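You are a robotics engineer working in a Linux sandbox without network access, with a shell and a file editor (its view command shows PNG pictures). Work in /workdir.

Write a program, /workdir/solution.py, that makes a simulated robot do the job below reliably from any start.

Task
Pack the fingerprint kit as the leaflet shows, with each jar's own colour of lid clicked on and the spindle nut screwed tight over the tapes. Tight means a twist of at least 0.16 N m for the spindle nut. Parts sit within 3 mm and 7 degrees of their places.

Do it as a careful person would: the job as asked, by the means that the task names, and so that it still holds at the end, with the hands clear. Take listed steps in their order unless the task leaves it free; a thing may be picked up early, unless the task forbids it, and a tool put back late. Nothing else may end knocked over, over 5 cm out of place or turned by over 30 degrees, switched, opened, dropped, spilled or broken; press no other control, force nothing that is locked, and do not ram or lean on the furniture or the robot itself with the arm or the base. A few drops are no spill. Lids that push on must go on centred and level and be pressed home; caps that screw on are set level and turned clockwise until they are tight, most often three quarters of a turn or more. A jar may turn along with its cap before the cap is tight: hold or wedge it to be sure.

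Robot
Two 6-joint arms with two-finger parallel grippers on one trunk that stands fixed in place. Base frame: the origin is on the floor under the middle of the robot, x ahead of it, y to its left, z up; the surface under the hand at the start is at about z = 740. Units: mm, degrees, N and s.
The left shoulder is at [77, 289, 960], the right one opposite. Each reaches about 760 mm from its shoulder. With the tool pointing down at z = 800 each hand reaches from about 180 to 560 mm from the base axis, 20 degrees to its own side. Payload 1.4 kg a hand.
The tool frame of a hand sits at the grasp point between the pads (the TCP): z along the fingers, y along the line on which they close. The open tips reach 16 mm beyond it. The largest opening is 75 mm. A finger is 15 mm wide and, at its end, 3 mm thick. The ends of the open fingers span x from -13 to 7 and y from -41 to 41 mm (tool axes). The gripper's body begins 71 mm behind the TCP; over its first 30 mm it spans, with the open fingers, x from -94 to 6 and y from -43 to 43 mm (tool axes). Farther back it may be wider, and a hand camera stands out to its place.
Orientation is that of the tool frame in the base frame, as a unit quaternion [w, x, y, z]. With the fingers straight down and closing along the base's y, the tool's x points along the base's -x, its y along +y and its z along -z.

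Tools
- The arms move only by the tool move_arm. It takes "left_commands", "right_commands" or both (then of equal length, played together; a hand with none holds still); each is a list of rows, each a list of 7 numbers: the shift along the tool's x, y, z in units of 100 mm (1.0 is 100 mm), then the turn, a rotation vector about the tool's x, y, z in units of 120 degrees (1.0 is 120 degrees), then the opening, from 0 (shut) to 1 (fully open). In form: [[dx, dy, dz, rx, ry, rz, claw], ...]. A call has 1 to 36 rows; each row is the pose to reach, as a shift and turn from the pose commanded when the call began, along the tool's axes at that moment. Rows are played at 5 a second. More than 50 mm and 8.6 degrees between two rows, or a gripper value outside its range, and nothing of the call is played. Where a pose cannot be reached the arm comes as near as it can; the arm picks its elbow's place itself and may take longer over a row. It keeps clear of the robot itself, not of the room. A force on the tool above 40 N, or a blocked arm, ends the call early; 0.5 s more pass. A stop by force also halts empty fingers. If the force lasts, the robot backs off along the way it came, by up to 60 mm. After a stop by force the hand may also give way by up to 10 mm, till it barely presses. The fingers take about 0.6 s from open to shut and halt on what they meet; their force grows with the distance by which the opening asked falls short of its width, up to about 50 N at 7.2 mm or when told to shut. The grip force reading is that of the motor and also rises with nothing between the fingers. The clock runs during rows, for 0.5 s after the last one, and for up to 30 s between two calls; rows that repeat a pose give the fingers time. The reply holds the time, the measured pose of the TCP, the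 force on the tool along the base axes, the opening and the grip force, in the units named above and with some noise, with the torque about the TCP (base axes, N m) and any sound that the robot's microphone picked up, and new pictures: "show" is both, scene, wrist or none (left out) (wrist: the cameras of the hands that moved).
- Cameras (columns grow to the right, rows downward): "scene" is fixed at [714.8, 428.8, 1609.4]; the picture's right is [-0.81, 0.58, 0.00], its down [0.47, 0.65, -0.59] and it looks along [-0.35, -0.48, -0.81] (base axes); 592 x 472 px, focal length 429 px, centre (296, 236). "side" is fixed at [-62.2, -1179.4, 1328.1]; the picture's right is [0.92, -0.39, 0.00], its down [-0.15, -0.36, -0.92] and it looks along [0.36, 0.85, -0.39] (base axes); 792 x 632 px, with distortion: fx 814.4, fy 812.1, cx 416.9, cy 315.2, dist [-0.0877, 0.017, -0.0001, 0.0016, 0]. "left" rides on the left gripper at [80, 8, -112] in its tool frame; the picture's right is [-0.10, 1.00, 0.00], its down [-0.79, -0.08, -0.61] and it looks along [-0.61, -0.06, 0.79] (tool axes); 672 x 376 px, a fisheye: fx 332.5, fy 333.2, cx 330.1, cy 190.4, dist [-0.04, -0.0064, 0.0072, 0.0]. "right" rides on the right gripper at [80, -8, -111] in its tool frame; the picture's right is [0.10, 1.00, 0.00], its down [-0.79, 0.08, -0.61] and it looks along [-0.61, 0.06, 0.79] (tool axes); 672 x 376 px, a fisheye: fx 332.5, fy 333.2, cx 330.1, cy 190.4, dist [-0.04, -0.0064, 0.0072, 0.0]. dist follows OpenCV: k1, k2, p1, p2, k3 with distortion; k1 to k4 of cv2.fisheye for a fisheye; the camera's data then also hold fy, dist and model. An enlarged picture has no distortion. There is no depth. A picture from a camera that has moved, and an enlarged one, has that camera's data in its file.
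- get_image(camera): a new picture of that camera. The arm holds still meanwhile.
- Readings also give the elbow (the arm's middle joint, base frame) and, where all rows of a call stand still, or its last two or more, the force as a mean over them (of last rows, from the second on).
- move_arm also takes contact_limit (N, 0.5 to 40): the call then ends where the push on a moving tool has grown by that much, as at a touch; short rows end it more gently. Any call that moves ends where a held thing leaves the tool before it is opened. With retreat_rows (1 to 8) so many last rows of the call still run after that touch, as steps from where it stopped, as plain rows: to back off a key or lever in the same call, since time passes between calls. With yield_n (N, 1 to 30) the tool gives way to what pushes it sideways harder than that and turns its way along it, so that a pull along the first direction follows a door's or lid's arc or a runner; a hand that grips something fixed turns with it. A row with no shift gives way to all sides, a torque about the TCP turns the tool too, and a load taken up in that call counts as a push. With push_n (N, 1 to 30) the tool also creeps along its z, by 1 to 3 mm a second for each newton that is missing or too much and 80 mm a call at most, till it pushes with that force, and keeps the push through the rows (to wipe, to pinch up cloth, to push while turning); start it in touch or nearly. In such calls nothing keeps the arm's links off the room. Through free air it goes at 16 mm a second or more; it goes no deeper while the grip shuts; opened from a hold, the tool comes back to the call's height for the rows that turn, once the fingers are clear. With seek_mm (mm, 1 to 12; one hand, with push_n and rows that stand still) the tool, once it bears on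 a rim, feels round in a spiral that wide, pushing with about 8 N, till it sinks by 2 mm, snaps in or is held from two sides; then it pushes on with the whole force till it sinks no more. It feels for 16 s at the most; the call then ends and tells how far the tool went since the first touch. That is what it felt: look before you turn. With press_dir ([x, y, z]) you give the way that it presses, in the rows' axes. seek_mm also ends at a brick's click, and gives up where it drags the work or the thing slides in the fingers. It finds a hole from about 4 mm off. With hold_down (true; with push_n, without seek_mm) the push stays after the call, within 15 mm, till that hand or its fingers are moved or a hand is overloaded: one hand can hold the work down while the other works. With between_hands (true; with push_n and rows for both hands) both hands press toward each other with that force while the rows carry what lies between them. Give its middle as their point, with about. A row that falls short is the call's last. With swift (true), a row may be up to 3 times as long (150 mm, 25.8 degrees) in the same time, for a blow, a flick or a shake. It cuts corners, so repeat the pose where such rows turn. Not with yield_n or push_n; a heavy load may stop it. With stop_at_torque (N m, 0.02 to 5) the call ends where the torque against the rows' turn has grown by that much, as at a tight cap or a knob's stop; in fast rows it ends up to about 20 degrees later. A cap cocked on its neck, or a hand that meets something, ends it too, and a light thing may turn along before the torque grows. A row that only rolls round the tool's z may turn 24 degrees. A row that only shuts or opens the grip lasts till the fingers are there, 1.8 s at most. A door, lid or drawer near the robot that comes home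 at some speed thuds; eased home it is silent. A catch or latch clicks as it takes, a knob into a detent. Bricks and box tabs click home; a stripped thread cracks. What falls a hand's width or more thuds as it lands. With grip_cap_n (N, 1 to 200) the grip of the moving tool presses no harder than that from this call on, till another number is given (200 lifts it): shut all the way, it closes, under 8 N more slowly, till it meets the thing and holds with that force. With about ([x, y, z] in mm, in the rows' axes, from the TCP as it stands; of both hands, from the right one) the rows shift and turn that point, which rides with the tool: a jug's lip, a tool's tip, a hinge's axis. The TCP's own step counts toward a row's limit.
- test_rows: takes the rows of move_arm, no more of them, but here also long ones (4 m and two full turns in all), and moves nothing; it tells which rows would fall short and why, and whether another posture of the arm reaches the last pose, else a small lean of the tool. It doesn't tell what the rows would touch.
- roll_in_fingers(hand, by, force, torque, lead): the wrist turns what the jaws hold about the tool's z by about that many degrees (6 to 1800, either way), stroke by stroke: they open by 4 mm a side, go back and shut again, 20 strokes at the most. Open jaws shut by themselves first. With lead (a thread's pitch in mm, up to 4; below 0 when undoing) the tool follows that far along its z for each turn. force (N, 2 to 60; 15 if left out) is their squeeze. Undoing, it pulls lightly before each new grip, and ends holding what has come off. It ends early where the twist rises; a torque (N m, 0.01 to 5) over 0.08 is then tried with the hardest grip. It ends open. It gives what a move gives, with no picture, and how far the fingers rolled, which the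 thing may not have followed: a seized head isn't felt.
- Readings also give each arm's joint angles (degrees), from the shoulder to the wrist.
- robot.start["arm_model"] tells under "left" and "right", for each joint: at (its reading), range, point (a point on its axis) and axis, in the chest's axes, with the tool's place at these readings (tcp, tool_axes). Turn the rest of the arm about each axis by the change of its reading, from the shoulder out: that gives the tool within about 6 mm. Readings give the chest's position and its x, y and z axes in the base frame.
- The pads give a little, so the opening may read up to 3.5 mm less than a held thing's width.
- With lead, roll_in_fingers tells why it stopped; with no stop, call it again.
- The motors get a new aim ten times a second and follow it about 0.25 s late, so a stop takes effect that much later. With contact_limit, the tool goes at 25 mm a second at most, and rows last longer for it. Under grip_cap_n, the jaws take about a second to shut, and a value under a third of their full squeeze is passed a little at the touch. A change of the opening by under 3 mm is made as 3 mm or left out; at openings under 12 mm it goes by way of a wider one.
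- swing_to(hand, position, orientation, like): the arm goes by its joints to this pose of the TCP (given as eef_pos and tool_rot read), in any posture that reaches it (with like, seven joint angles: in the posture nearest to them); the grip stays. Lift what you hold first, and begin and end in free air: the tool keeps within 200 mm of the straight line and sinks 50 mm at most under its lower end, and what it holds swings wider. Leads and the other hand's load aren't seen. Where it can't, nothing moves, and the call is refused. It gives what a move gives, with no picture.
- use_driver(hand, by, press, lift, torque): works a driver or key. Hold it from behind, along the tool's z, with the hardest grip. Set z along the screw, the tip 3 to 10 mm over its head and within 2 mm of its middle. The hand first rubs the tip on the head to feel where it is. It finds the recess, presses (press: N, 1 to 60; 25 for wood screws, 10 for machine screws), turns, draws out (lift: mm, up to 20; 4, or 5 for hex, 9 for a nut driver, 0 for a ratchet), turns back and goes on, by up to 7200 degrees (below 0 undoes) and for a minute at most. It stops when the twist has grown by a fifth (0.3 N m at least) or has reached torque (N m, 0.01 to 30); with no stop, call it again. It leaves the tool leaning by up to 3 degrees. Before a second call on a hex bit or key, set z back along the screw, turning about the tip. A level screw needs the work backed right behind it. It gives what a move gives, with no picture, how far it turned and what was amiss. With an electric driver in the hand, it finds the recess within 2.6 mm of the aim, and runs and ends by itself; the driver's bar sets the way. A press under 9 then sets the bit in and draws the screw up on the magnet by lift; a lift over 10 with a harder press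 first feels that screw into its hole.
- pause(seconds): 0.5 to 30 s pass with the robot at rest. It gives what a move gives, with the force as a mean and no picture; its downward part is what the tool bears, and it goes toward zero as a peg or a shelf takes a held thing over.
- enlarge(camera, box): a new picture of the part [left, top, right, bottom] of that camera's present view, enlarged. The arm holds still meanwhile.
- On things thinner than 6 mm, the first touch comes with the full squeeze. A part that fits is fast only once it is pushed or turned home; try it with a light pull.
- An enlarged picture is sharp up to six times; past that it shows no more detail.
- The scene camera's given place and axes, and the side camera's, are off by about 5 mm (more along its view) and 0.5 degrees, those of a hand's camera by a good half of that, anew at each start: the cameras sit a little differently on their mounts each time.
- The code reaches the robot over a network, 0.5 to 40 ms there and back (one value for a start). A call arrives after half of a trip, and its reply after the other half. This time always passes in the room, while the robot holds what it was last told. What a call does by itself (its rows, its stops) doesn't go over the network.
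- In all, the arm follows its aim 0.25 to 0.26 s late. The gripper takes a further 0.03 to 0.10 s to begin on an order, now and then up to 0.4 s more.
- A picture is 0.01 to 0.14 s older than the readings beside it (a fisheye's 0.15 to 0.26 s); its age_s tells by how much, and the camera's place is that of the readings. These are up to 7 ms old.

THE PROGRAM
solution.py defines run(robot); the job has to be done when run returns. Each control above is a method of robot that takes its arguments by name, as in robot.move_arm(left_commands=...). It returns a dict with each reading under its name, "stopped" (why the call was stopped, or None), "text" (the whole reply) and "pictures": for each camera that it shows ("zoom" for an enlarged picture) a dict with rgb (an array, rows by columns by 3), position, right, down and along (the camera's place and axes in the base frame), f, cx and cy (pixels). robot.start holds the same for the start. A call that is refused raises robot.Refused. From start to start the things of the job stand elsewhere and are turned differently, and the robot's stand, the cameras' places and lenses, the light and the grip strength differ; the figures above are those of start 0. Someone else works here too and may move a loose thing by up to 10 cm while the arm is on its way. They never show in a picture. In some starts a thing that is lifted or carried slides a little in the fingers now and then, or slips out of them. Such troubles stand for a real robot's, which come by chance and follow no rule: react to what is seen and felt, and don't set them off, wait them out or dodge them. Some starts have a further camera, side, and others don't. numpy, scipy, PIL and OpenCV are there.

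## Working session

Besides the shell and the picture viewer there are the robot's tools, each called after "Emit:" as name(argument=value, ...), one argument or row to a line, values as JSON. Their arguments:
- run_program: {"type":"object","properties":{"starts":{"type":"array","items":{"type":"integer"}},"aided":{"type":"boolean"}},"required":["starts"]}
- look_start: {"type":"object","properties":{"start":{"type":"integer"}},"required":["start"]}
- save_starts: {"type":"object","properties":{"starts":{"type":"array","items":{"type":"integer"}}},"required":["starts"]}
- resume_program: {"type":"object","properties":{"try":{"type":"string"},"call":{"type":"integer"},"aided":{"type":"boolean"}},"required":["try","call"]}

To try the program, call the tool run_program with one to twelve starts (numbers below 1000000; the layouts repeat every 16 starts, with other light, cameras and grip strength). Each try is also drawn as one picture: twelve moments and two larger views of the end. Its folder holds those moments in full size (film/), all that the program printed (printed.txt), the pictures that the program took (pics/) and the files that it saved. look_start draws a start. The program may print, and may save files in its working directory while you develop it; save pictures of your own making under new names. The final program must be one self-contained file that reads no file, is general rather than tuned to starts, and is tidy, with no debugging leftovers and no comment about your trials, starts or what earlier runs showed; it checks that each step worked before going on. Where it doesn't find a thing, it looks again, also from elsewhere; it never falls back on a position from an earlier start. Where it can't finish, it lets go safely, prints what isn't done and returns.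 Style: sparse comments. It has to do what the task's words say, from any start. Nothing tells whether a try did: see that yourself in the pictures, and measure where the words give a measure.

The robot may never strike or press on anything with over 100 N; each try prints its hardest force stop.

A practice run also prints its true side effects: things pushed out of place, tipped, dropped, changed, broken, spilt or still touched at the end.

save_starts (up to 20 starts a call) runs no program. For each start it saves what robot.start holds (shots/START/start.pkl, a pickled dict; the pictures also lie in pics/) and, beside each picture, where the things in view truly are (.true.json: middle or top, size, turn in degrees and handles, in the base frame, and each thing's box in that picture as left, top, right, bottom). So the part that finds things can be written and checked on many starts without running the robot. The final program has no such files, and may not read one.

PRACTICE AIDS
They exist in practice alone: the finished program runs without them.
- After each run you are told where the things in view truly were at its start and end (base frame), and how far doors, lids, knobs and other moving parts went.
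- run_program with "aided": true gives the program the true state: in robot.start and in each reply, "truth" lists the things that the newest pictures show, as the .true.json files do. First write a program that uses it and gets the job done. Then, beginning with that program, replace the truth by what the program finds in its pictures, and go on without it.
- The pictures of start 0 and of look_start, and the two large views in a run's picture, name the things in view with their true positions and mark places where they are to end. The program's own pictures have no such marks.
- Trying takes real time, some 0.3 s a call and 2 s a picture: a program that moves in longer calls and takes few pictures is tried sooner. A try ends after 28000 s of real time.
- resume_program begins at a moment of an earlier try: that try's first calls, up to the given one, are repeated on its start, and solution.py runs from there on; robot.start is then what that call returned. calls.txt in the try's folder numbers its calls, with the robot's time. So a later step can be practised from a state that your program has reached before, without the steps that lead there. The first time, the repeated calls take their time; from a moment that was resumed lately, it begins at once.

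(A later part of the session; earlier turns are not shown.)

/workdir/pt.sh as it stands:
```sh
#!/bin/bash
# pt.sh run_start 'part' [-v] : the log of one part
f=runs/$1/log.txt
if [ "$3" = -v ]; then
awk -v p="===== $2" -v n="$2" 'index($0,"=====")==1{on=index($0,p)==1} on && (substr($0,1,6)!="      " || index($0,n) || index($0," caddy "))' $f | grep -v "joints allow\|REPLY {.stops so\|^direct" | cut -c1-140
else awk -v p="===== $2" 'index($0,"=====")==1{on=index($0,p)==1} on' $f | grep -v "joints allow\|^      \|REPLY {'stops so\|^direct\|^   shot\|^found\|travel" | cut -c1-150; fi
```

Emit:
run_program(
  starts=[120,121,139,141,142,144,145,149,150,151],
  aided=true,
)

```text
start 120: the program ran to its end; ended at 1090 s after 584 calls; force stops 0; side effects: none; picture: runs/050_start120/film.png
truly, at the start (base frame, mm): kit caddy middle [321.0, -46.0, 788.0], turned 112.0 degrees; powder jar middle [360.0, 482.0, 763.0], turned -57.0 degrees; powder jar middle [543.0, 358.0, 763.0], turned 111.0 degrees; powder jar middle [222.0, 236.0, 763.0], turned -94.0 degrees; powder brush middle [435.0, 313.0, 813.0], turned -109.0 degrees; powder brush middle [402.0, 215.0, 813.0], turned -109.0 degrees; magnetic wand middle [419.0, 264.0, 797.0], turned -109.0 degrees; card pack middle [501.0, -339.0, 781.0], turned -84.0 degrees; card pack middle [506.0, -386.0, 781.0], turned -84.0 degrees; ink box middle [496.0, -291.0, 781.0], turned -84.0 degrees; ultraviolet torch middle [404.0, -438.0, 783.0], turned -130.0 degrees; brass loupe middle [194.0, -323.0, 762.0], turned -170.0 degrees; lifting tape roll middle [525.0, -62.0, 752.0], turned -171.0 degrees; lifting tape roll middle [291.0, -375.0, 752.0], turned -163.0 degrees; jar lid middle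 [571.0, 187.0, 747.0], turned -119.0 degrees; jar lid middle [237.0, 309.0, 747.0], turned 154.0 degrees
truly, at the end (base frame, mm): kit caddy middle [321.0, -46.0, 788.0], turned 112.0 degrees; powder jar middle [404.0, -148.0, 775.0], turned -150.0 degrees; powder jar middle [380.0, -88.0, 775.0], turned 62.0 degrees; powder jar middle [356.0, -27.0, 775.0], turned -66.0 degrees; powder brush middle [318.0, -152.0, 819.0], turned -168.0 degrees; powder brush middle [334.0, -192.0, 819.0], turned -157.0 degrees; magnetic wand middle [302.0, -113.0, 803.0], turned -56.0 degrees; card pack middle [334.0, 30.0, 785.0], turned 112.0 degrees; card pack middle [320.0, 65.0, 785.0], turned 111.0 degrees; ink box middle [306.0, 101.0, 785.0], turned 111.0 degrees; ultraviolet torch middle [283.0, -66.0, 795.0], turned -55.0 degrees; brass loupe middle [262.0, -12.0, 774.0], turned -152.0 degrees; lifting tape roll middle [238.0, 56.0, 810.0], turned 6.0 degrees; lifting tape roll middle [238.0, 55.0, 786.0], turned -112.0 degrees; jar lid middle [404.0, -148.0, 796.0], turned -158.0 degrees; jar lid middle [380.0, -88.0, 796.0], turned -64.0 degrees
red jar: the arm was stopped on its way
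The kit is packed.

start 121: the program ran to its end; ended at 1088 s after 607 calls; force stops 0; side effects: none; picture: runs/050_start121/film.png
truly, at the start (base frame, mm): kit caddy middle [356.0, -18.0, 788.0], turned -90.0 degrees; powder jar middle [594.0, 66.0, 763.0], turned 18.0 degrees; powder jar middle [636.0, 437.0, 763.0], turned -166.0 degrees; powder jar middle [473.0, 401.0, 763.0], turned 89.0 degrees; powder brush middle [565.0, 318.0, 813.0], turned -83.0 degrees; powder brush middle [578.0, 215.0, 813.0], turned -83.0 degrees; magnetic wand middle [571.0, 266.0, 797.0], turned -83.0 degrees; card pack middle [555.0, -340.0, 781.0], turned -90.0 degrees; card pack middle [555.0, -388.0, 781.0], turned -90.0 degrees; ink box middle [555.0, -292.0, 781.0], turned -90.0 degrees; ultraviolet torch middle [404.0, -307.0, 783.0], turned 15.0 degrees; brass loupe middle [644.0, -230.0, 762.0], turned -74.0 degrees; lifting tape roll middle [341.0, -446.0, 752.0], turned 156.0 degrees; lifting tape roll middle [545.0, -172.0, 752.0], turned 99.0 degrees; jar lid middle [293.0, 252.0, 747.0], turned 33.0 degrees; jar lid middle [417.0, 212.0, 747.0], turned -21.0 degrees
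truly, at the end (base frame, mm): kit caddy middle [356.0, -18.0, 788.0], turned -90.0 degrees; powder jar middle [316.0, 106.0, 775.0], turned 6.0 degrees; powder jar middle [317.0, 41.0, 775.0], turned 140.0 degrees; powder jar middle [317.0, -24.0, 775.0], turned 76.0 degrees; powder brush middle [398.0, 122.0, 819.0], turned -101.0 degrees; powder brush middle [399.0, 79.0, 819.0], turned -84.0 degrees; magnetic wand middle [399.0, 37.0, 803.0], turned -162.0 degrees; card pack middle [317.0, -85.0, 785.0], turned -90.0 degrees; card pack middle [316.0, -123.0, 785.0], turned -89.0 degrees; ink box middle [316.0, -161.0, 785.0], turned -90.0 degrees; ultraviolet torch middle [399.0, -13.0, 795.0], turned 129.0 degrees; brass loupe middle [398.0, -72.0, 774.0], turned -68.0 degrees; lifting tape roll middle [397.0, -144.0, 810.0], turned -150.0 degrees; lifting tape roll middle [396.0, -144.0, 786.0], turned 105.0 degrees; jar lid middle [316.0, 106.0, 796.0], turned 22.0 degrees; jar lid middle [317.0, 41.0, 796.0], turned -44.0 degrees
red jar: it has slipped out of the fingers
The kit is packed.

start 139: the program ran to its end; ended at 1199 s after 720 calls; force stops 0; side effects: none; picture: runs/050_start139/film.png
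truly, at the start (base frame, mm): kit caddy middle [374.0, 42.0, 788.0], turned 92.0 degrees; powder jar middle [245.0, 130.0, 763.0], turned -97.0 degrees; powder jar middle [541.0, 229.0, 763.0], turned 156.0 degrees; powder jar middle [266.0, 411.0, 763.0], turned 127.0 degrees; powder brush middle [389.0, 413.0, 813.0], turned -109.0 degrees; powder brush middle [355.0, 315.0, 813.0], turned -109.0 degrees; magnetic wand middle [372.0, 364.0, 797.0], turned -109.0 degrees; card pack middle [449.0, -326.0, 781.0], turned -90.0 degrees; card pack middle [449.0, -374.0, 781.0], turned -90.0 degrees; ink box middle [449.0, -278.0, 781.0], turned -90.0 degrees; ultraviolet torch middle [545.0, -303.0, 783.0], turned -146.0 degrees; brass loupe middle [355.0, -410.0, 762.0], turned -128.0 degrees; lifting tape roll middle [300.0, -248.0, 752.0], turned -79.0 degrees; lifting tape roll middle [233.0, -371.0, 752.0], turned -24.0 degrees; jar lid middle [261.0, 335.0, 747.0], turned -148.0 degrees; jar lid middle [349.0, 515.0, 747.0], turned -97.0 degrees
truly, at the end (base frame, mm): kit caddy middle [374.0, 42.0, 788.0], turned 92.0 degrees; powder jar middle [419.0, -82.0, 775.0], turned -136.0 degrees; powder jar middle [417.0, -17.0, 775.0], turned 110.0 degrees; powder jar middle [414.0, 48.0, 775.0], turned 20.0 degrees; powder brush middle [338.0, -101.0, 819.0], turned -75.0 degrees; powder brush middle [336.0, -58.0, 819.0], turned -75.0 degrees; magnetic wand middle [334.0, -16.0, 803.0], turned -93.0 degrees; card pack middle [412.0, 109.0, 785.0], turned 92.0 degrees; card pack middle [409.0, 147.0, 785.0], turned 92.0 degrees; ink box middle [409.0, 185.0, 785.0], turned -88.0 degrees; ultraviolet torch middle [332.0, 35.0, 795.0], turned -6.0 degrees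; brass loupe middle [329.0, 93.0, 774.0], turned -12.0 degrees; lifting tape roll middle [329.0, 164.0, 786.0], turned -53.0 degrees; lifting tape roll middle [330.0, 166.0, 810.0], turned -145.0 degrees; jar lid middle [419.0, -82.0, 796.0], turned -32.0 degrees; jar lid middle [417.0, -17.0, 796.0], turned 175.0 degrees
red jar: it has slipped out of the fingers
spindle nut: row 1 steps farther than a row can; nothing moved
spindle nut: row 1 steps farther than a row can; nothing moved
spindle nut: the fingers did not close on it
Not done: spindle nut (not tight)

start 141: the program ran to its end; ended at 1948 s after 1188 calls; force stops 0; side effects: none; picture: runs/050_start141/film.png
truly, at the start (base frame, mm): kit caddy middle [529.0, 61.0, 788.0], turned -98.0 degrees; powder jar middle [453.0, 286.0, 763.0], turned -136.0 degrees; powder jar middle [367.0, 243.0, 763.0], turned -78.0 degrees; powder jar middle [372.0, 357.0, 763.0], turned 43.0 degrees; powder brush middle [560.0, 398.0, 813.0], turned -91.0 degrees; powder brush middle [558.0, 294.0, 813.0], turned -91.0 degrees; magnetic wand middle [559.0, 346.0, 797.0], turned -91.0 degrees; card pack middle [543.0, -245.0, 781.0], turned -89.0 degrees; card pack middle [544.0, -293.0, 781.0], turned -89.0 degrees; ink box middle [542.0, -197.0, 781.0], turned -89.0 degrees; ultraviolet torch middle [393.0, -382.0, 783.0], turned -175.0 degrees; brass loupe middle [388.0, -206.0, 762.0], turned 69.0 degrees; lifting tape roll middle [367.0, -85.0, 752.0], turned 120.0 degrees; lifting tape roll middle [343.0, -315.0, 752.0], turned 63.0 degrees; jar lid middle [729.0, 478.0, 747.0], turned 79.0 degrees; jar lid middle [477.0, 446.0, 747.0], turned -119.0 degrees
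truly, at the end (base frame, mm): kit caddy middle [529.0, 61.0, 788.0], turned -98.0 degrees; powder jar middle [507.0, 190.0, 775.0], turned 169.0 degrees; powder jar middle [497.0, 127.0, 775.0], turned 0.0 degrees; powder jar middle [489.0, 61.0, 775.0], turned 108.0 degrees; powder brush middle [585.0, 194.0, 819.0], turned -119.0 degrees; powder brush middle [558.0, 302.0, 813.0], turned -93.0 degrees; magnetic wand middle [578.0, 111.0, 803.0], turned -112.0 degrees; card pack middle [481.0, 1.0, 785.0], turned -98.0 degrees; card pack middle [475.0, -37.0, 785.0], turned 82.0 degrees; ink box middle [471.0, -75.0, 785.0], turned -98.0 degrees; ultraviolet torch middle [573.0, 61.0, 795.0], turned -129.0 degrees; brass loupe middle [564.0, 3.0, 774.0], turned 127.0 degrees; lifting tape roll middle [553.0, -69.0, 810.0], turned 106.0 degrees; lifting tape roll middle [553.0, -69.0, 786.0], turned 79.0 degrees; jar lid middle [507.0, 190.0, 796.0], turned 54.0 degrees; jar lid middle [497.0, 127.0, 796.0], turned -163.0 degrees
spindle nut: row 1 steps farther than a row can; nothing moved
spindle nut: the hand does not get to its place
spindle nut: its place is out of reach
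spindle nut: it is not where it was seen
spindle nut: it is not where it was seen
spindle nut: it is not where it was seen
spindle nut: it is not where it was seen
outer brush: it did not stay in its place
outer brush: it is not where it was seen
inner brush: the way there is blocked
inner brush: the way there is blocked
inner brush: it is not where it was seen
inner brush: it is not where it was seen
inner brush: it is not where it was seen
inner brush: it is not where it was seen
inner brush: it is not where it was seen
Not done: spindle nut, inner brush

start 142: the program ran to its end; ended at 1090 s after 586 calls; force stops 0; side effects: none; picture: runs/050_start142/film.png
truly, at the start (base frame, mm): kit caddy middle [407.0, -65.0, 788.0], turned -86.0 degrees; powder jar middle [583.0, 180.0, 763.0], turned 176.0 degrees; powder jar middle [268.0, -43.0, 763.0], turned -11.0 degrees; powder jar middle [293.0, 204.0, 763.0], turned 49.0 degrees; powder brush middle [495.0, 262.0, 813.0], turned -90.0 degrees; powder brush middle [495.0, 158.0, 813.0], turned -90.0 degrees; magnetic wand middle [495.0, 210.0, 797.0], turned -90.0 degrees; card pack middle [479.0, -401.0, 781.0], turned -81.0 degrees; card pack middle [487.0, -449.0, 781.0], turned -81.0 degrees; ink box middle [471.0, -354.0, 781.0], turned -81.0 degrees; ultraviolet torch middle [609.0, -363.0, 783.0], turned 35.0 degrees; brass loupe middle [542.0, -160.0, 762.0], turned -95.0 degrees; lifting tape roll middle [247.0, -282.0, 752.0], turned 86.0 degrees; lifting tape roll middle [302.0, -492.0, 752.0], turned -139.0 degrees; jar lid middle [436.0, 398.0, 747.0], turned 137.0 degrees; jar lid middle [661.0, 254.0, 747.0], turned -168.0 degrees
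truly, at the end (base frame, mm): kit caddy middle [407.0, -65.0, 788.0], turned -86.0 degrees; powder jar middle [358.0, 57.0, 775.0], turned 151.0 degrees; powder jar middle [363.0, -9.0, 775.0], turned -18.0 degrees; powder jar middle [367.0, -73.0, 775.0], turned -67.0 degrees; powder brush middle [442.0, 37.0, 819.0], turned -116.0 degrees; powder brush middle [439.0, 79.0, 819.0], turned -98.0 degrees; magnetic wand middle [444.0, -6.0, 803.0], turned -152.0 degrees; card pack middle [372.0, -133.0, 785.0], turned -86.0 degrees; card pack middle [375.0, -172.0, 785.0], turned 94.0 degrees; ink box middle [377.0, -209.0, 785.0], turned -86.0 degrees; ultraviolet torch middle [448.0, -57.0, 795.0], turned 76.0 degrees; brass loupe middle [453.0, -114.0, 774.0], turned -25.0 degrees; lifting tape roll middle [456.0, -187.0, 786.0], turned 102.0 degrees; lifting tape roll middle [457.0, -186.0, 810.0], turned -57.0 degrees; jar lid middle [358.0, 57.0, 796.0], turned 81.0 degrees; jar lid middle [363.0, -9.0, 796.0], turned 161.0 degrees
white cards: it has slipped out of the fingers
The kit is packed.

start 144: the program ran to its end; ended at 1784 s after 1178 calls; force stops 0; side effects: none; picture: runs/050_start144/film.png
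truly, at the start (base frame, mm): kit caddy middle [383.0, -36.0, 788.0], turned 5.0 degrees; powder jar middle [244.0, 143.0, 763.0], turned -52.0 degrees; powder jar middle [378.0, 354.0, 763.0], turned -165.0 degrees; powder jar middle [554.0, 276.0, 763.0], turned 99.0 degrees; powder brush middle [454.0, 245.0, 813.0], turned -94.0 degrees; powder brush middle [447.0, 141.0, 813.0], turned -94.0 degrees; magnetic wand middle [451.0, 193.0, 797.0], turned -94.0 degrees; card pack middle [407.0, -379.0, 781.0], turned -120.0 degrees; card pack middle [383.0, -421.0, 781.0], turned -120.0 degrees; ink box middle [431.0, -337.0, 781.0], turned -120.0 degrees; ultraviolet torch middle [553.0, -347.0, 783.0], turned 137.0 degrees; brass loupe middle [547.0, -223.0, 762.0], turned -136.0 degrees; lifting tape roll middle [271.0, -316.0, 752.0], turned 0.0 degrees; lifting tape roll middle [232.0, -424.0, 752.0], turned -110.0 degrees; jar lid middle [370.0, 265.0, 747.0], turned 87.0 degrees; jar lid middle [360.0, 162.0, 747.0], turned -32.0 degrees
truly, at the end (base frame, mm): kit caddy middle [383.0, -36.0, 788.0], turned 5.0 degrees; powder jar middle [263.0, -88.0, 775.0], turned -125.0 degrees; powder jar middle [327.0, -82.0, 775.0], turned -147.0 degrees; powder jar middle [392.0, -76.0, 775.0], turned 62.0 degrees; powder brush middle [239.0, -7.0, 819.0], turned -145.0 degrees; powder brush middle [281.0, -3.0, 819.0], turned -79.0 degrees; magnetic wand middle [323.0, 1.0, 803.0], turned -115.0 degrees; card pack middle [452.0, -70.0, 785.0], turned -174.0 degrees; card pack middle [491.0, -66.0, 785.0], turned -175.0 degrees; ink box middle [528.0, -63.0, 785.0], turned -175.0 degrees; ultraviolet torch middle [374.0, 6.0, 795.0], turned -74.0 degrees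; brass loupe middle [432.0, 10.0, 774.0], turned -143.0 degrees; lifting tape roll middle [503.0, 16.0, 786.0], turned 114.0 degrees; lifting tape roll middle [502.0, 16.0, 810.0], turned 94.0 degrees; jar lid middle [374.0, 245.0, 747.0], turned -17.0 degrees; jar lid middle [327.0, -82.0, 796.0], turned -39.0 degrees
black lid: the arm was stopped on its way
black lid: it does not go in
black lid: it does not go in
black lid: it does not go in
black lid: it does not go in
black lid: it does not go in
Not done: black lid

start 145: the program ran to its end; ended at 978 s after 544 calls; force stops 0; side effects: none; picture: runs/050_start145/film.png
truly, at the start (base frame, mm): kit caddy middle [486.0, 30.0, 788.0], turned -174.0 degrees; powder jar middle [376.0, 467.0, 763.0], turned 107.0 degrees; powder jar middle [467.0, 210.0, 763.0], turned 123.0 degrees; powder jar middle [324.0, 242.0, 763.0], turned -171.0 degrees; powder brush middle [546.0, 406.0, 813.0], turned -94.0 degrees; powder brush middle [539.0, 302.0, 813.0], turned -94.0 degrees; magnetic wand middle [542.0, 354.0, 797.0], turned -94.0 degrees; card pack middle [633.0, -242.0, 781.0], turned -86.0 degrees; card pack middle [636.0, -290.0, 781.0], turned -86.0 degrees; ink box middle [630.0, -194.0, 781.0], turned -86.0 degrees; ultraviolet torch middle [445.0, -322.0, 783.0], turned 72.0 degrees; brass loupe middle [473.0, -153.0, 762.0], turned -148.0 degrees; lifting tape roll middle [517.0, -280.0, 752.0], turned 11.0 degrees; lifting tape roll middle [295.0, -235.0, 752.0], turned 72.0 degrees; jar lid middle [700.0, 295.0, 747.0], turned 161.0 degrees; jar lid middle [405.0, 326.0, 747.0], turned 49.0 degrees
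truly, at the end (base frame, mm): kit caddy middle [485.0, 30.0, 788.0], turned -174.0 degrees; powder jar middle [606.0, 83.0, 775.0], turned 47.0 degrees; powder jar middle [542.0, 76.0, 775.0], turned 20.0 degrees; powder jar middle [477.0, 69.0, 775.0], turned 92.0 degrees; powder brush middle [587.0, -1.0, 819.0], turned -138.0 degrees; powder brush middle [630.0, 3.0, 819.0], turned -126.0 degrees; magnetic wand middle [546.0, -6.0, 803.0], turned -132.0 degrees; card pack middle [415.0, 62.0, 785.0], turned 5.0 degrees; card pack middle [378.0, 59.0, 785.0], turned 5.0 degrees; ink box middle [340.0, 54.0, 785.0], turned 6.0 degrees; ultraviolet torch middle [496.0, -11.0, 795.0], turned -174.0 degrees; brass loupe middle [438.0, -18.0, 774.0], turned -166.0 degrees; lifting tape roll middle [366.0, -24.0, 810.0], turned 4.0 degrees; lifting tape roll middle [366.0, -22.0, 786.0], turned 48.0 degrees; jar lid middle [606.0, 83.0, 796.0], turned 131.0 degrees; jar lid middle [542.0, 76.0, 796.0], turned 13.0 degrees
The kit is packed.

start 149: the program ran to its end; ended at 1474 s after 827 calls; force stops 0; side effects: none; picture: runs/050_start149/film.png
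truly, at the start (base frame, mm): kit caddy middle [553.0, 1.0, 788.0], turned 90.0 degrees; powder jar middle [371.0, 307.0, 763.0], turned -6.0 degrees; powder jar middle [336.0, 464.0, 763.0], turned 40.0 degrees; powder jar middle [699.0, 342.0, 763.0], turned 39.0 degrees; powder brush middle [507.0, 330.0, 813.0], turned -121.0 degrees; powder brush middle [453.0, 242.0, 813.0], turned -121.0 degrees; magnetic wand middle [480.0, 286.0, 797.0], turned -121.0 degrees; card pack middle [523.0, -340.0, 781.0], turned -83.0 degrees; card pack middle [529.0, -387.0, 781.0], turned -83.0 degrees; ink box middle [517.0, -292.0, 781.0], turned -83.0 degrees; ultraviolet torch middle [598.0, -213.0, 783.0], turned 41.0 degrees; brass loupe middle [388.0, -370.0, 762.0], turned -27.0 degrees; lifting tape roll middle [351.0, -44.0, 752.0], turned -6.0 degrees; lifting tape roll middle [417.0, -258.0, 752.0], turned 94.0 degrees; jar lid middle [610.0, 356.0, 747.0], turned -153.0 degrees; jar lid middle [308.0, 236.0, 747.0], turned 135.0 degrees
truly, at the end (base frame, mm): kit caddy middle [553.0, 1.0, 788.0], turned 90.0 degrees; powder jar middle [593.0, -124.0, 775.0], turned -47.0 degrees; powder jar middle [593.0, -58.0, 775.0], turned -43.0 degrees; powder jar middle [594.0, 7.0, 775.0], turned 6.0 degrees; powder brush middle [511.0, -138.0, 819.0], turned -164.0 degrees; powder brush middle [510.0, -97.0, 819.0], turned -112.0 degrees; magnetic wand middle [511.0, -54.0, 803.0], turned -169.0 degrees; card pack middle [594.0, 67.0, 785.0], turned -90.0 degrees; card pack middle [593.0, 105.0, 785.0], turned 89.0 degrees; ink box middle [594.0, 143.0, 785.0], turned 90.0 degrees; ultraviolet torch middle [511.0, -4.0, 795.0], turned 59.0 degrees; brass loupe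 middle [511.0, 55.0, 774.0], turned 63.0 degrees; lifting tape roll middle [514.0, 126.0, 786.0], turned 23.0 degrees; lifting tape roll middle [513.0, 126.0, 810.0], turned 136.0 degrees; jar lid middle [593.0, -124.0, 796.0], turned -178.0 degrees; jar lid middle [593.0, -58.0, 796.0], turned 100.0 degrees
inner brush: it is not where it was seen
inner brush: it is not where it was seen
inner brush: it is not where it was seen
The kit is packed.

start 150: the program ran to its end; ended at 463 s after 671 calls; force stops 0; side effects: fk lid black is still touched; picture: runs/050_start150/film.png
truly, at the start (base frame, mm): kit caddy middle [379.0, -19.0, 788.0], turned -86.0 degrees; powder jar middle [192.0, 162.0, 763.0], turned 1.0 degrees; powder jar middle [284.0, 269.0, 763.0], turned 175.0 degrees; powder jar middle [394.0, 439.0, 763.0], turned 25.0 degrees; powder brush middle [376.0, 334.0, 813.0], turned -94.0 degrees; powder brush middle [369.0, 230.0, 813.0], turned -94.0 degrees; magnetic wand middle [372.0, 282.0, 797.0], turned -94.0 degrees; card pack middle [467.0, -299.0, 781.0], turned -120.0 degrees; card pack middle [443.0, -341.0, 781.0], turned -120.0 degrees; ink box middle [492.0, -258.0, 781.0], turned -120.0 degrees; ultraviolet torch middle [306.0, -456.0, 783.0], turned 93.0 degrees; brass loupe middle [524.0, -111.0, 762.0], turned 70.0 degrees; lifting tape roll middle [229.0, -155.0, 752.0], turned -93.0 degrees; lifting tape roll middle [203.0, -259.0, 752.0], turned 31.0 degrees; jar lid middle [204.0, 299.0, 747.0], turned 15.0 degrees; jar lid middle [534.0, 183.0, 747.0], turned -10.0 degrees
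truly, at the end (base frame, mm): kit caddy middle [379.0, -19.0, 788.0], turned -86.0 degrees; powder jar middle [329.0, 107.0, 952.0], turned -29.0 degrees; powder jar middle [336.0, 38.0, 775.0], turned -163.0 degrees; powder jar middle [339.0, -27.0, 775.0], turned -79.0 degrees; powder brush middle [376.0, 334.0, 813.0], turned -94.0 degrees; powder brush middle [369.0, 230.0, 813.0], turned -94.0 degrees; magnetic wand middle [372.0, 282.0, 797.0], turned -94.0 degrees; card pack middle [467.0, -299.0, 781.0], turned -120.0 degrees; card pack middle [443.0, -341.0, 781.0], turned -120.0 degrees; ink box middle [492.0, -258.0, 781.0], turned -120.0 degrees; ultraviolet torch middle [306.0, -456.0, 783.0], turned 93.0 degrees; brass loupe middle [524.0, -111.0, 762.0], turned 70.0 degrees; lifting tape roll middle [229.0, -155.0, 752.0], turned -93.0 degrees; lifting tape roll middle [203.0, -259.0, 752.0], turned 31.0 degrees; jar lid middle [329.0, 107.0, 973.0], turned -172.0 degrees; jar lid middle [534.0, 183.0, 747.0], turned -10.0 degrees
black lid: the arm was stopped on its way down
black lid: row 1 steps farther than a row can; nothing moved
black lid: its place is out of reach
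black lid: its place is out of reach
black lid: its place is out of reach
black lid: its place is out of reach
black lid: its place is out of reach
black lid: its place is out of reach
black lid: its place is out of reach
black lid: its place is out of reach
black lid: its place is out of reach
white lid: its place is out of reach
white lid: its place is out of reach
white lid: its place is out of reach
red lid: its place is out of reach
red lid: its place is out of reach
red lid: its place is out of reach
white cards: its place is out of reach
white cards: its place is out of reach
white cards: its place is out of reach
black cards: its place is out of reach
black cards: its place is out of reach
black cards: its place is out of reach
ink box: its place is out of reach
ink box: its place is out of reach
ink box: its place is out of reach
lower tape: its place is out of reach
lower tape: its place is out of reach
lower tape: its place is out of reach
upper tape: its place is out of reach
upper tape: its place is out of reach
upper tape: its place is out of reach
spindle nut: its place is out of reach
spindle nut: its place is out of reach
spindle nut: its place is out of reach
torch: its place is out of reach
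torch: its place is out of reach
torch: its place is out of reach
loupe: its place is out of reach
loupe: its place is out of reach
loupe: its place is out of reach
outer brush: its place is out of reach
outer brush: its place is out of reach
outer brush: its place is out of reach
inner brush: its place is out of reach
inner brush: its place is out of reach
inner brush: its place is out of reach
wand: its place is out of reach
wand: its place is out of reach
wand: its place is out of reach
Not done: black lid, white lid, red lid, white cards, black cards, ink box, lower tape, upper tape, spindle nut, torch, loupe, outer brush, inner brush, wand

start 151: the program ran to its end; ended at 1194 s after 660 calls; force stops 0; side effects: none; picture: runs/050_start151/film.png
truly, at the start (base frame, mm): kit caddy middle [375.0, -84.0, 788.0], turned 97.0 degrees; powder jar middle [631.0, 214.0, 763.0], turned 151.0 degrees; powder jar middle [571.0, 30.0, 763.0], turned 86.0 degrees; powder jar middle [357.0, 137.0, 763.0], turned 109.0 degrees; powder brush middle [446.0, 255.0, 813.0], turned -87.0 degrees; powder brush middle [452.0, 151.0, 813.0], turned -87.0 degrees; magnetic wand middle [449.0, 203.0, 797.0], turned -87.0 degrees; card pack middle [487.0, -380.0, 781.0], turned -110.0 degrees; card pack middle [471.0, -425.0, 781.0], turned -110.0 degrees; ink box middle [503.0, -334.0, 781.0], turned -110.0 degrees; ultraviolet torch middle [608.0, -523.0, 783.0], turned 38.0 degrees; brass loupe middle [430.0, -515.0, 762.0], turned 173.0 degrees; lifting tape roll middle [353.0, -359.0, 752.0], turned -94.0 degrees; lifting tape roll middle [255.0, -321.0, 752.0], turned 133.0 degrees; jar lid middle [252.0, 152.0, 747.0], turned -136.0 degrees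; jar lid middle [312.0, 370.0, 747.0], turned 52.0 degrees
truly, at the end (base frame, mm): kit caddy middle [375.0, -84.0, 788.0], turned 97.0 degrees; powder jar middle [429.0, -203.0, 775.0], turned 110.0 degrees; powder jar middle [422.0, -139.0, 775.0], turned 63.0 degrees; powder jar middle [414.0, -75.0, 775.0], turned -5.0 degrees; powder brush middle [345.0, -187.0, 819.0], turned -142.0 degrees; powder brush middle [350.0, -228.0, 819.0], turned -119.0 degrees; magnetic wand middle [340.0, -144.0, 803.0], turned -143.0 degrees; card pack middle [407.0, -15.0, 785.0], turned -84.0 degrees; card pack middle [403.0, 23.0, 785.0], turned -84.0 degrees; ink box middle [398.0, 61.0, 785.0], turned -84.0 degrees; ultraviolet torch middle [333.0, -95.0, 795.0], turned 99.0 degrees; brass loupe middle [327.0, -36.0, 774.0], turned -72.0 degrees; lifting tape roll middle [321.0, 35.0, 786.0], turned 22.0 degrees; lifting tape roll middle [321.0, 36.0, 810.0], turned 170.0 degrees; jar lid middle [429.0, -203.0, 796.0], turned -98.0 degrees; jar lid middle [422.0, -139.0, 796.0], turned -31.0 degrees
red lid: it is not where it was seen
upper tape: the arm was stopped on its way
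The kit is packed.
```

```bash
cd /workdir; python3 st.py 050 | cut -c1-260
```

```text
## 050_start120
   red jar: L-10/8 <the held thing left the to> F(the arm was stopped on i) L-10/8
   spindle nut: R-5/4 strokes right -0.00 192.00 <the torque grew by the amo>*2
   inner brush: L25/3 RIM
## 050_start121
   red jar: L-5/7 <the held thing left the to> F(it has slipped out of th) L-0/7
   spindle nut: R25/6 strokes right -0.00 192.00 <the torque grew by the amo>*2
## 050_start139
   red jar: L-5/8 <the held thing left the to> F(it has slipped out of th) L-5/8
   white cards: R25/6e RIM*2
   spindle nut: R-25/8 strokes left -0.00 192.00 F(row 1 steps farther than) strokes left -15.00 180.00 F(row 1 steps farther than) strokes left 20.00 168.00 F(the fingers did not clos)
## 050_start141
   white lid: L10/9 RIM*3 snap
   ink box: R10/5e RIM
   spindle nut: L42/31 ns*2 seek RIM seek F(row 1 steps farther than) F(the hand does not get to) F(its place is out of reac) R30/7 F(it is not where it was s) R30/8 F(it is not where it was s) R30/8 F(it is not where it was s) R30/9 F(it is not where it was s
   outer brush: L30/10 F(it did not stay in its p) L32/14 F(it is not where it was s) L32/15
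   inner brush: L-30/10 F(the way there is blocked)*2 L32/12 F(it is not where it was s) L30/13 F(it is not where it was s) L30/13 F(it is not where it was s) L30/18 F(it is not where it was s) L33/19 F(it is not where it was s)
## 050_start142
   white cards: R-5/1e <the held thing left the to> F(it has slipped out of th) R-5/3e
   spindle nut: R-5/4 strokes right -0.00 192.00 <the torque grew by the amo>*2
   torch: R30/5 RIM
## 050_start144
   black lid: L-0/9 <the held thing left the to> F(the arm was stopped on i) L-5/10 RIM*13 F(it does not go in) RIM*13 F(it does not go in) L-0/10 RIM*13 F(it does not go in) RIM*13 F(it does not go in) L5/11 RIM*13 F(it does not go in)
   spindle nut: L25/6 strokes right 41.25 120.00 <the torque grew by the amo>*2
## 050_start145
   white lid: L20/10 RIM snap
   black cards: R30/14 RIM
   spindle nut: R10/4 strokes right -0.00 192.00 <the torque grew by the amo>*2
## 050_start149
   black lid: L51/21 RIM snap
   white lid: R32/13 RIM*4 snap
   black cards: R-0/24e> L31/14
   ink box: R-5/23e> L30/13
   spindle nut: R51/14 strokes left 20.00 144.00 <the torque grew by the amo>*2
   inner brush: L42/14 F(it is not where it was s) L41/15 F(it is not where it was s) L41/16 F(it is not where it was s) L41/16 RIM
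## 050_start150
   black lid: L-30/12 RIM F(the arm was stopped on i) RIM snap F(row 1 steps farther than) F(its place is out of reac)*9
## 050_start151
   white lid: L30/12 RIM snap
   red lid: L36/14 F(it is not where it was s) L25/13 snap
   ink box: R20/4e RIM
   upper tape: R-5/3 <the held thing left the to> F(the arm was stopped on i) R-0/9
   spindle nut: R-0/4 strokes right -0.00 192.00 <the torque grew by the amo>*2
```

```bash
cd /workdir && ./pt.sh 050_start139 'spindle nut' | cut -c1-190 | head -60
```

```text
===== spindle nut 89.68
plan spindle nut 8.01 right Grip(width=36, tips=4, heading=None) pitch -25.00 heading 24.00 site None q [ 24.59  33.72 130.65  38.81  89.44  -1.2 ]
    REPLY {'truth': [{'name': 'kit caddy', 'centre': [374.0, 42.0, 788.0], 'size': [340.0, 160.0, 96.0], 'yaw': 92.0, 'tilt': 0, 'foot_top_z': [740.0,
    REPLY {'truth': [{'name': 'kit caddy', 'centre': [374.0, 42.0, 788.0], 'size': [340.0, 160.0, 96.0], 'yaw': 92.0, 'tilt': 0, 'foot_top_z': [740.0,
    lower [ 0.38  0.24 -0.24] dq [ 0.15  3.73  0.88 -4.84  0.    0.  ] err [ 0.01 -0.3   0.27 -0.16  0.04 -0.  ]
    REPLY {'truth': [{'name': 'kit caddy', 'centre': [374.0, 42.0, 788.0], 'size': [340.0, 160.0, 96.0], 'yaw': 92.0, 'tilt': 0, 'foot_top_z': [740.0,
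    lower [-0.14 -0.35  0.55] dq [ 0.08  4.61  0.6  -5.39  0.    0.  ] err [ 0.07  0.03  0.05 -0.2  -0.02 -0.06]
  off [ 0.45 -0.22 -0.39  0.23  0.12 -0.19]
    REPLY {'truth': [{'name': 'kit caddy', 'centre': [374.0, 42.0, 788.0], 'size': [340.0, 160.0, 96.0], 'yaw': 92.0, 'tilt': 0, 'foot_top_z': [740.0,
  gripped 34.00
    REPLY {'truth': [{'name': 'kit caddy', 'centre': [374.0, 42.0, 788.0], 'size': [340.0, 160.0, 96.0], 'yaw': 92.0, 'tilt': 0, 'foot_top_z': [740.0,
    DOUBT spindle nut right share 0.62 0.68 merit 12.23 14.11 [0.12 0.02 3.57 0.24 0.29 0.  ]
  in hand [-0.3  -0.17  4.04  0.24  0.29 -0.28] 34.00
  bring 1 9.36 -57.60 [ 49.11  55.08  63.03  51.87  65.42 106.59]
    REPLY {'truth': [{'name': 'kit caddy', 'centre': [374.0, 42.0, 788.0], 'size': [340.0, 160.0, 96.0], 'yaw': 92.0, 'tilt': 0, 'foot_top_z': [740.0,
  align [-0.62  0.81 37.44] 0.25 +- [0.11 0.11 0.28 0.3  0.3  0.73] force [-6.9 -7.4 -0.4]
  truth [('kit caddy', [374.0, 42.0, 788.0], 0), ('lifting tape roll', [329.0, 164.0, 786.0], 0), ('lifting tape roll', [330.0, 166.0, 810.0], 0)] bel
    REPLY {'truth': [{'name': 'kit caddy', 'centre': [374.0, 42.0, 788.0], 'size': [340.0, 160.0, 96.0], 'yaw': 92.0, 'tilt': 0, 'foot_top_z': [740.0,
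    lower [0.73 0.15 0.48] dq [-0.04  0.59  1.87 -2.78  0.    0.  ] err [ 0.03 -0.39  0.94 -0.8  -0.09  0.04]
  align [ 0.91 -0.66 25.93] 0.21 +- [0.1  0.1  0.25 0.26 0.28 0.74] force [-2.6 -2.8  1.8]
  truth [('kit caddy', [374.0, 42.0, 788.0], 0), ('lifting tape roll', [329.0, 164.0, 786.0], 0), ('lifting tape roll', [330.0, 166.0, 810.0], 0)] bel
    REPLY {'truth': [{'name': 'kit caddy', 'centre': [374.0, 42.0, 788.0], 'size': [340.0, 160.0, 96.0], 'yaw': 92.0, 'tilt': 0, 'foot_top_z': [740.0,
    lower [ 0.26 -0.07 -1.01] dq [-0.04  0.08  2.41 -2.68  0.    0.  ] err [ 0.07 -0.17  0.1   0.01  0.   -0.1 ]
    REPLY {'truth': [{'name': 'kit caddy', 'centre': [374.0, 42.0, 788.0], 'size': [340.0, 160.0, 96.0], 'yaw': 92.0, 'tilt': 0, 'foot_top_z': [740.0,
  crept 7 13.99 [0.3  0.96 7.79] force 6.20
  first stroke 5
    REPLY {'truth': [{'name': 'kit caddy', 'centre': [374.0, 42.0, 788.0], 'size': [340.0, 160.0, 96.0], 'yaw': 92.0, 'tilt': 0, 'foot_top_z': [740.0,
    REPLY {'truth': [{'name': 'kit caddy', 'centre': [374.0, 42.0, 788.0], 'size': [340.0, 160.0, 96.0], 'yaw': 92.0, 'tilt': 0, 'foot_top_z': [740.0,
    REPLY {'truth': [{'name': 'kit caddy', 'centre': [374.0, 42.0, 788.0], 'size': [340.0, 160.0, 96.0], 'yaw': 92.0, 'tilt': 0, 'foot_top_z': [740.0,
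    DOUBT spindle nut right share 0.66 0.91 merit 13.98 14.09 [-0.63 -0.14 11.44  0.25 -2.92 -0.  ]
  seated True False [ 1.04  1.52 20.34] 2.44 caddy [370.99  40.59 773.99]
strokes 13.76 left pitch -0.00 heading 69.48 192.00
    REPLY {'truth': [{'name': 'kit caddy', 'centre': [374.0, 42.0, 788.0], 'size': [340.0, 160.0, 96.0], 'yaw': 92.0, 'tilt': 0, 'foot_top_z': [740.0,
    REPLY {'truth': [{'name': 'kit caddy', 'centre': [374.0, 42.0, 788.0], 'size': [340.0, 160.0, 96.0], 'yaw': 92.0, 'tilt': 0, 'foot_top_z': [740.0,
    DOUBT spindle nut left share 0.30 0.47 merit -12.28 -0.43 [ 8.55 -0.91 -0.84 -1.45 -5.2   0.02]
    REPLY {'truth': [{'name': 'kit caddy', 'centre': [374.0, 42.0, 788.0], 'size': [340.0, 160.0, 96.0], 'yaw': 92.0, 'tilt': 0, 'foot_top_z': [740.0,
    lower [-0.42 -0.4  -1.01] dq [-1.98  1.85  4.4  -6.76 -5.5  -1.68] err [-0.3  -0.1  -0.04  0.03 -0.37 -0.48]
    REPLY {'truth': [{'name': 'kit caddy', 'centre': [374.0, 42.0, 788.0], 'size': [340.0, 160.0, 96.0], 'yaw': 92.0, 'tilt': 0, 'foot_top_z': [740.0,
    lower [-0.79  0.36 -0.52] dq [-0.5   2.07  3.8  -6.26 -0.65 -0.63] err [ 0.08 -0.16  0.05 -0.14  0.1   0.21]
    REPLY {'truth': [{'name': 'kit caddy', 'centre': [374.0, 42.0, 788.0], 'size': [340.0, 160.0, 96.0], 'yaw': 92.0, 'tilt': 0, 'foot_top_z': [740.0,
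  gripped 33.00
FAILURE spindle nut row 1 steps farther than a row can; nothing moved 
    REPLY {'truth': [{'name': 'kit caddy', 'centre': [374.0, 42.0, 788.0], 'size': [340.0, 160.0, 96.0], 'yaw': 92.0, 'tilt': 0, 'foot_top_z': [740.0,
    REPLY {'truth': [{'name': 'kit caddy', 'centre': [374.0, 42.0, 788.0], 'size': [340.0, 160.0, 96.0], 'yaw': 92.0, 'tilt': 0, 'foot_top_z': [740.0,
    REPLY {'truth': [{'name': 'kit caddy', 'centre': [374.0, 42.0, 788.0], 'size': [340.0, 160.0, 96.0], 'yaw': 92.0, 'tilt': 0, 'foot_top_z': [740.0,
    REPLY {'truth': [{'name': 'kit caddy', 'centre': [374.0, 42.0, 788.0], 'size': [340.0, 160.0, 96.0], 'yaw': 92.0, 'tilt': 0, 'foot_top_z': [740.0,
    REPLY {'truth': [{'name': 'kit caddy', 'centre': [374.0, 42.0, 788.0], 'size': [340.0, 160.0, 96.0], 'yaw': 92.0, 'tilt': 0, 'foot_top_z': [740.0,
    REPLY {'truth': [{'name': 'kit caddy', 'centre': [374.0, 42.0, 788.0], 'size': [340.0, 160.0, 96.0], 'yaw': 92.0, 'tilt': 0, 'foot_top_z': [740.0,
    REPLY {'truth': [{'name': 'kit caddy', 'centre': [374.0, 42.0, 788.0], 'size': [340.0, 160.0, 96.0], 'yaw': 92.0, 'tilt': 0, 'foot_top_z': [740.0,
    REPLY {'truth': [{'name': 'kit caddy', 'centre': [374.0, 42.0, 788.0], 'size': [340.0, 160.0, 96.0], 'yaw': 92.0, 'tilt': 0, 'foot_top_z': [740.0,
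    REPLY {'truth': [{'name': 'kit caddy', 'centre': [374.0, 42.0, 788.0], 'size': [340.0, 160.0, 96.0], 'yaw': 92.0, 'tilt': 0, 'foot_top_z': [740.0,
    REPLY {'truth': [{'name': 'kit caddy', 'centre': [374.0, 42.0, 788.0], 'size': [340.0, 160.0, 96.0], 'yaw': 92.0, 'tilt': 0, 'foot_top_z': [740.0,
    REPLY {'truth': [{'name': 'kit caddy', 'centre': [374.0, 42.0, 788.0], 'size': [340.0, 160.0, 96.0], 'yaw': 92.0, 'tilt': 0, 'foot_top_z': [740.0,
    REPLY {'truth': [{'name': 'kit caddy', 'centre': [374.0, 42.0, 788.0], 'size': [340.0, 160.0, 96.0], 'yaw': 92.0, 'tilt': 0, 'foot_top_z': [740.0,
    REPLY {'truth': [{'name': 'kit caddy', 'centre': [374.0, 42.0, 788.0], 'size': [340.0, 160.0, 96.0], 'yaw': 92.0, 'tilt': 0, 'foot_top_z': [740.0,
    REPLY {'truth': [{'name': 'kit caddy', 'centre': [374.0, 42.0, 788.0], 'size': [340.0, 160.0, 96.0], 'yaw': 92.0, 'tilt': 0, 'foot_top_z': [740.0,
    REPLY {'truth': [{'name': 'kit caddy', 'centre': [374.0, 42.0, 788.0], 'size': [340.0, 160.0, 96.0], 'yaw': 92.0, 'tilt': 0, 'foot_top_z': [740.0,
    REPLY {'truth': [{'name': 'kit caddy', 'centre': [374.0, 42.0, 788.0], 'size': [340.0, 160.0, 96.0], 'yaw': 92.0, 'tilt': 0, 'foot_top_z': [740.0,
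    REPLY {'truth': [{'name': 'kit caddy', 'centre': [374.0, 42.0, 788.0], 'size': [340.0, 160.0, 96.0], 'yaw': 92.0, 'tilt': 0, 'foot_top_z': [740.0,
    REPLY {'truth': [{'name': 'kit caddy', 'centre': [374.0, 42.0, 788.0], 'size': [340.0, 160.0, 96.0], 'yaw': 92.0, 'tilt': 0, 'foot_top_z': [740.0,
```

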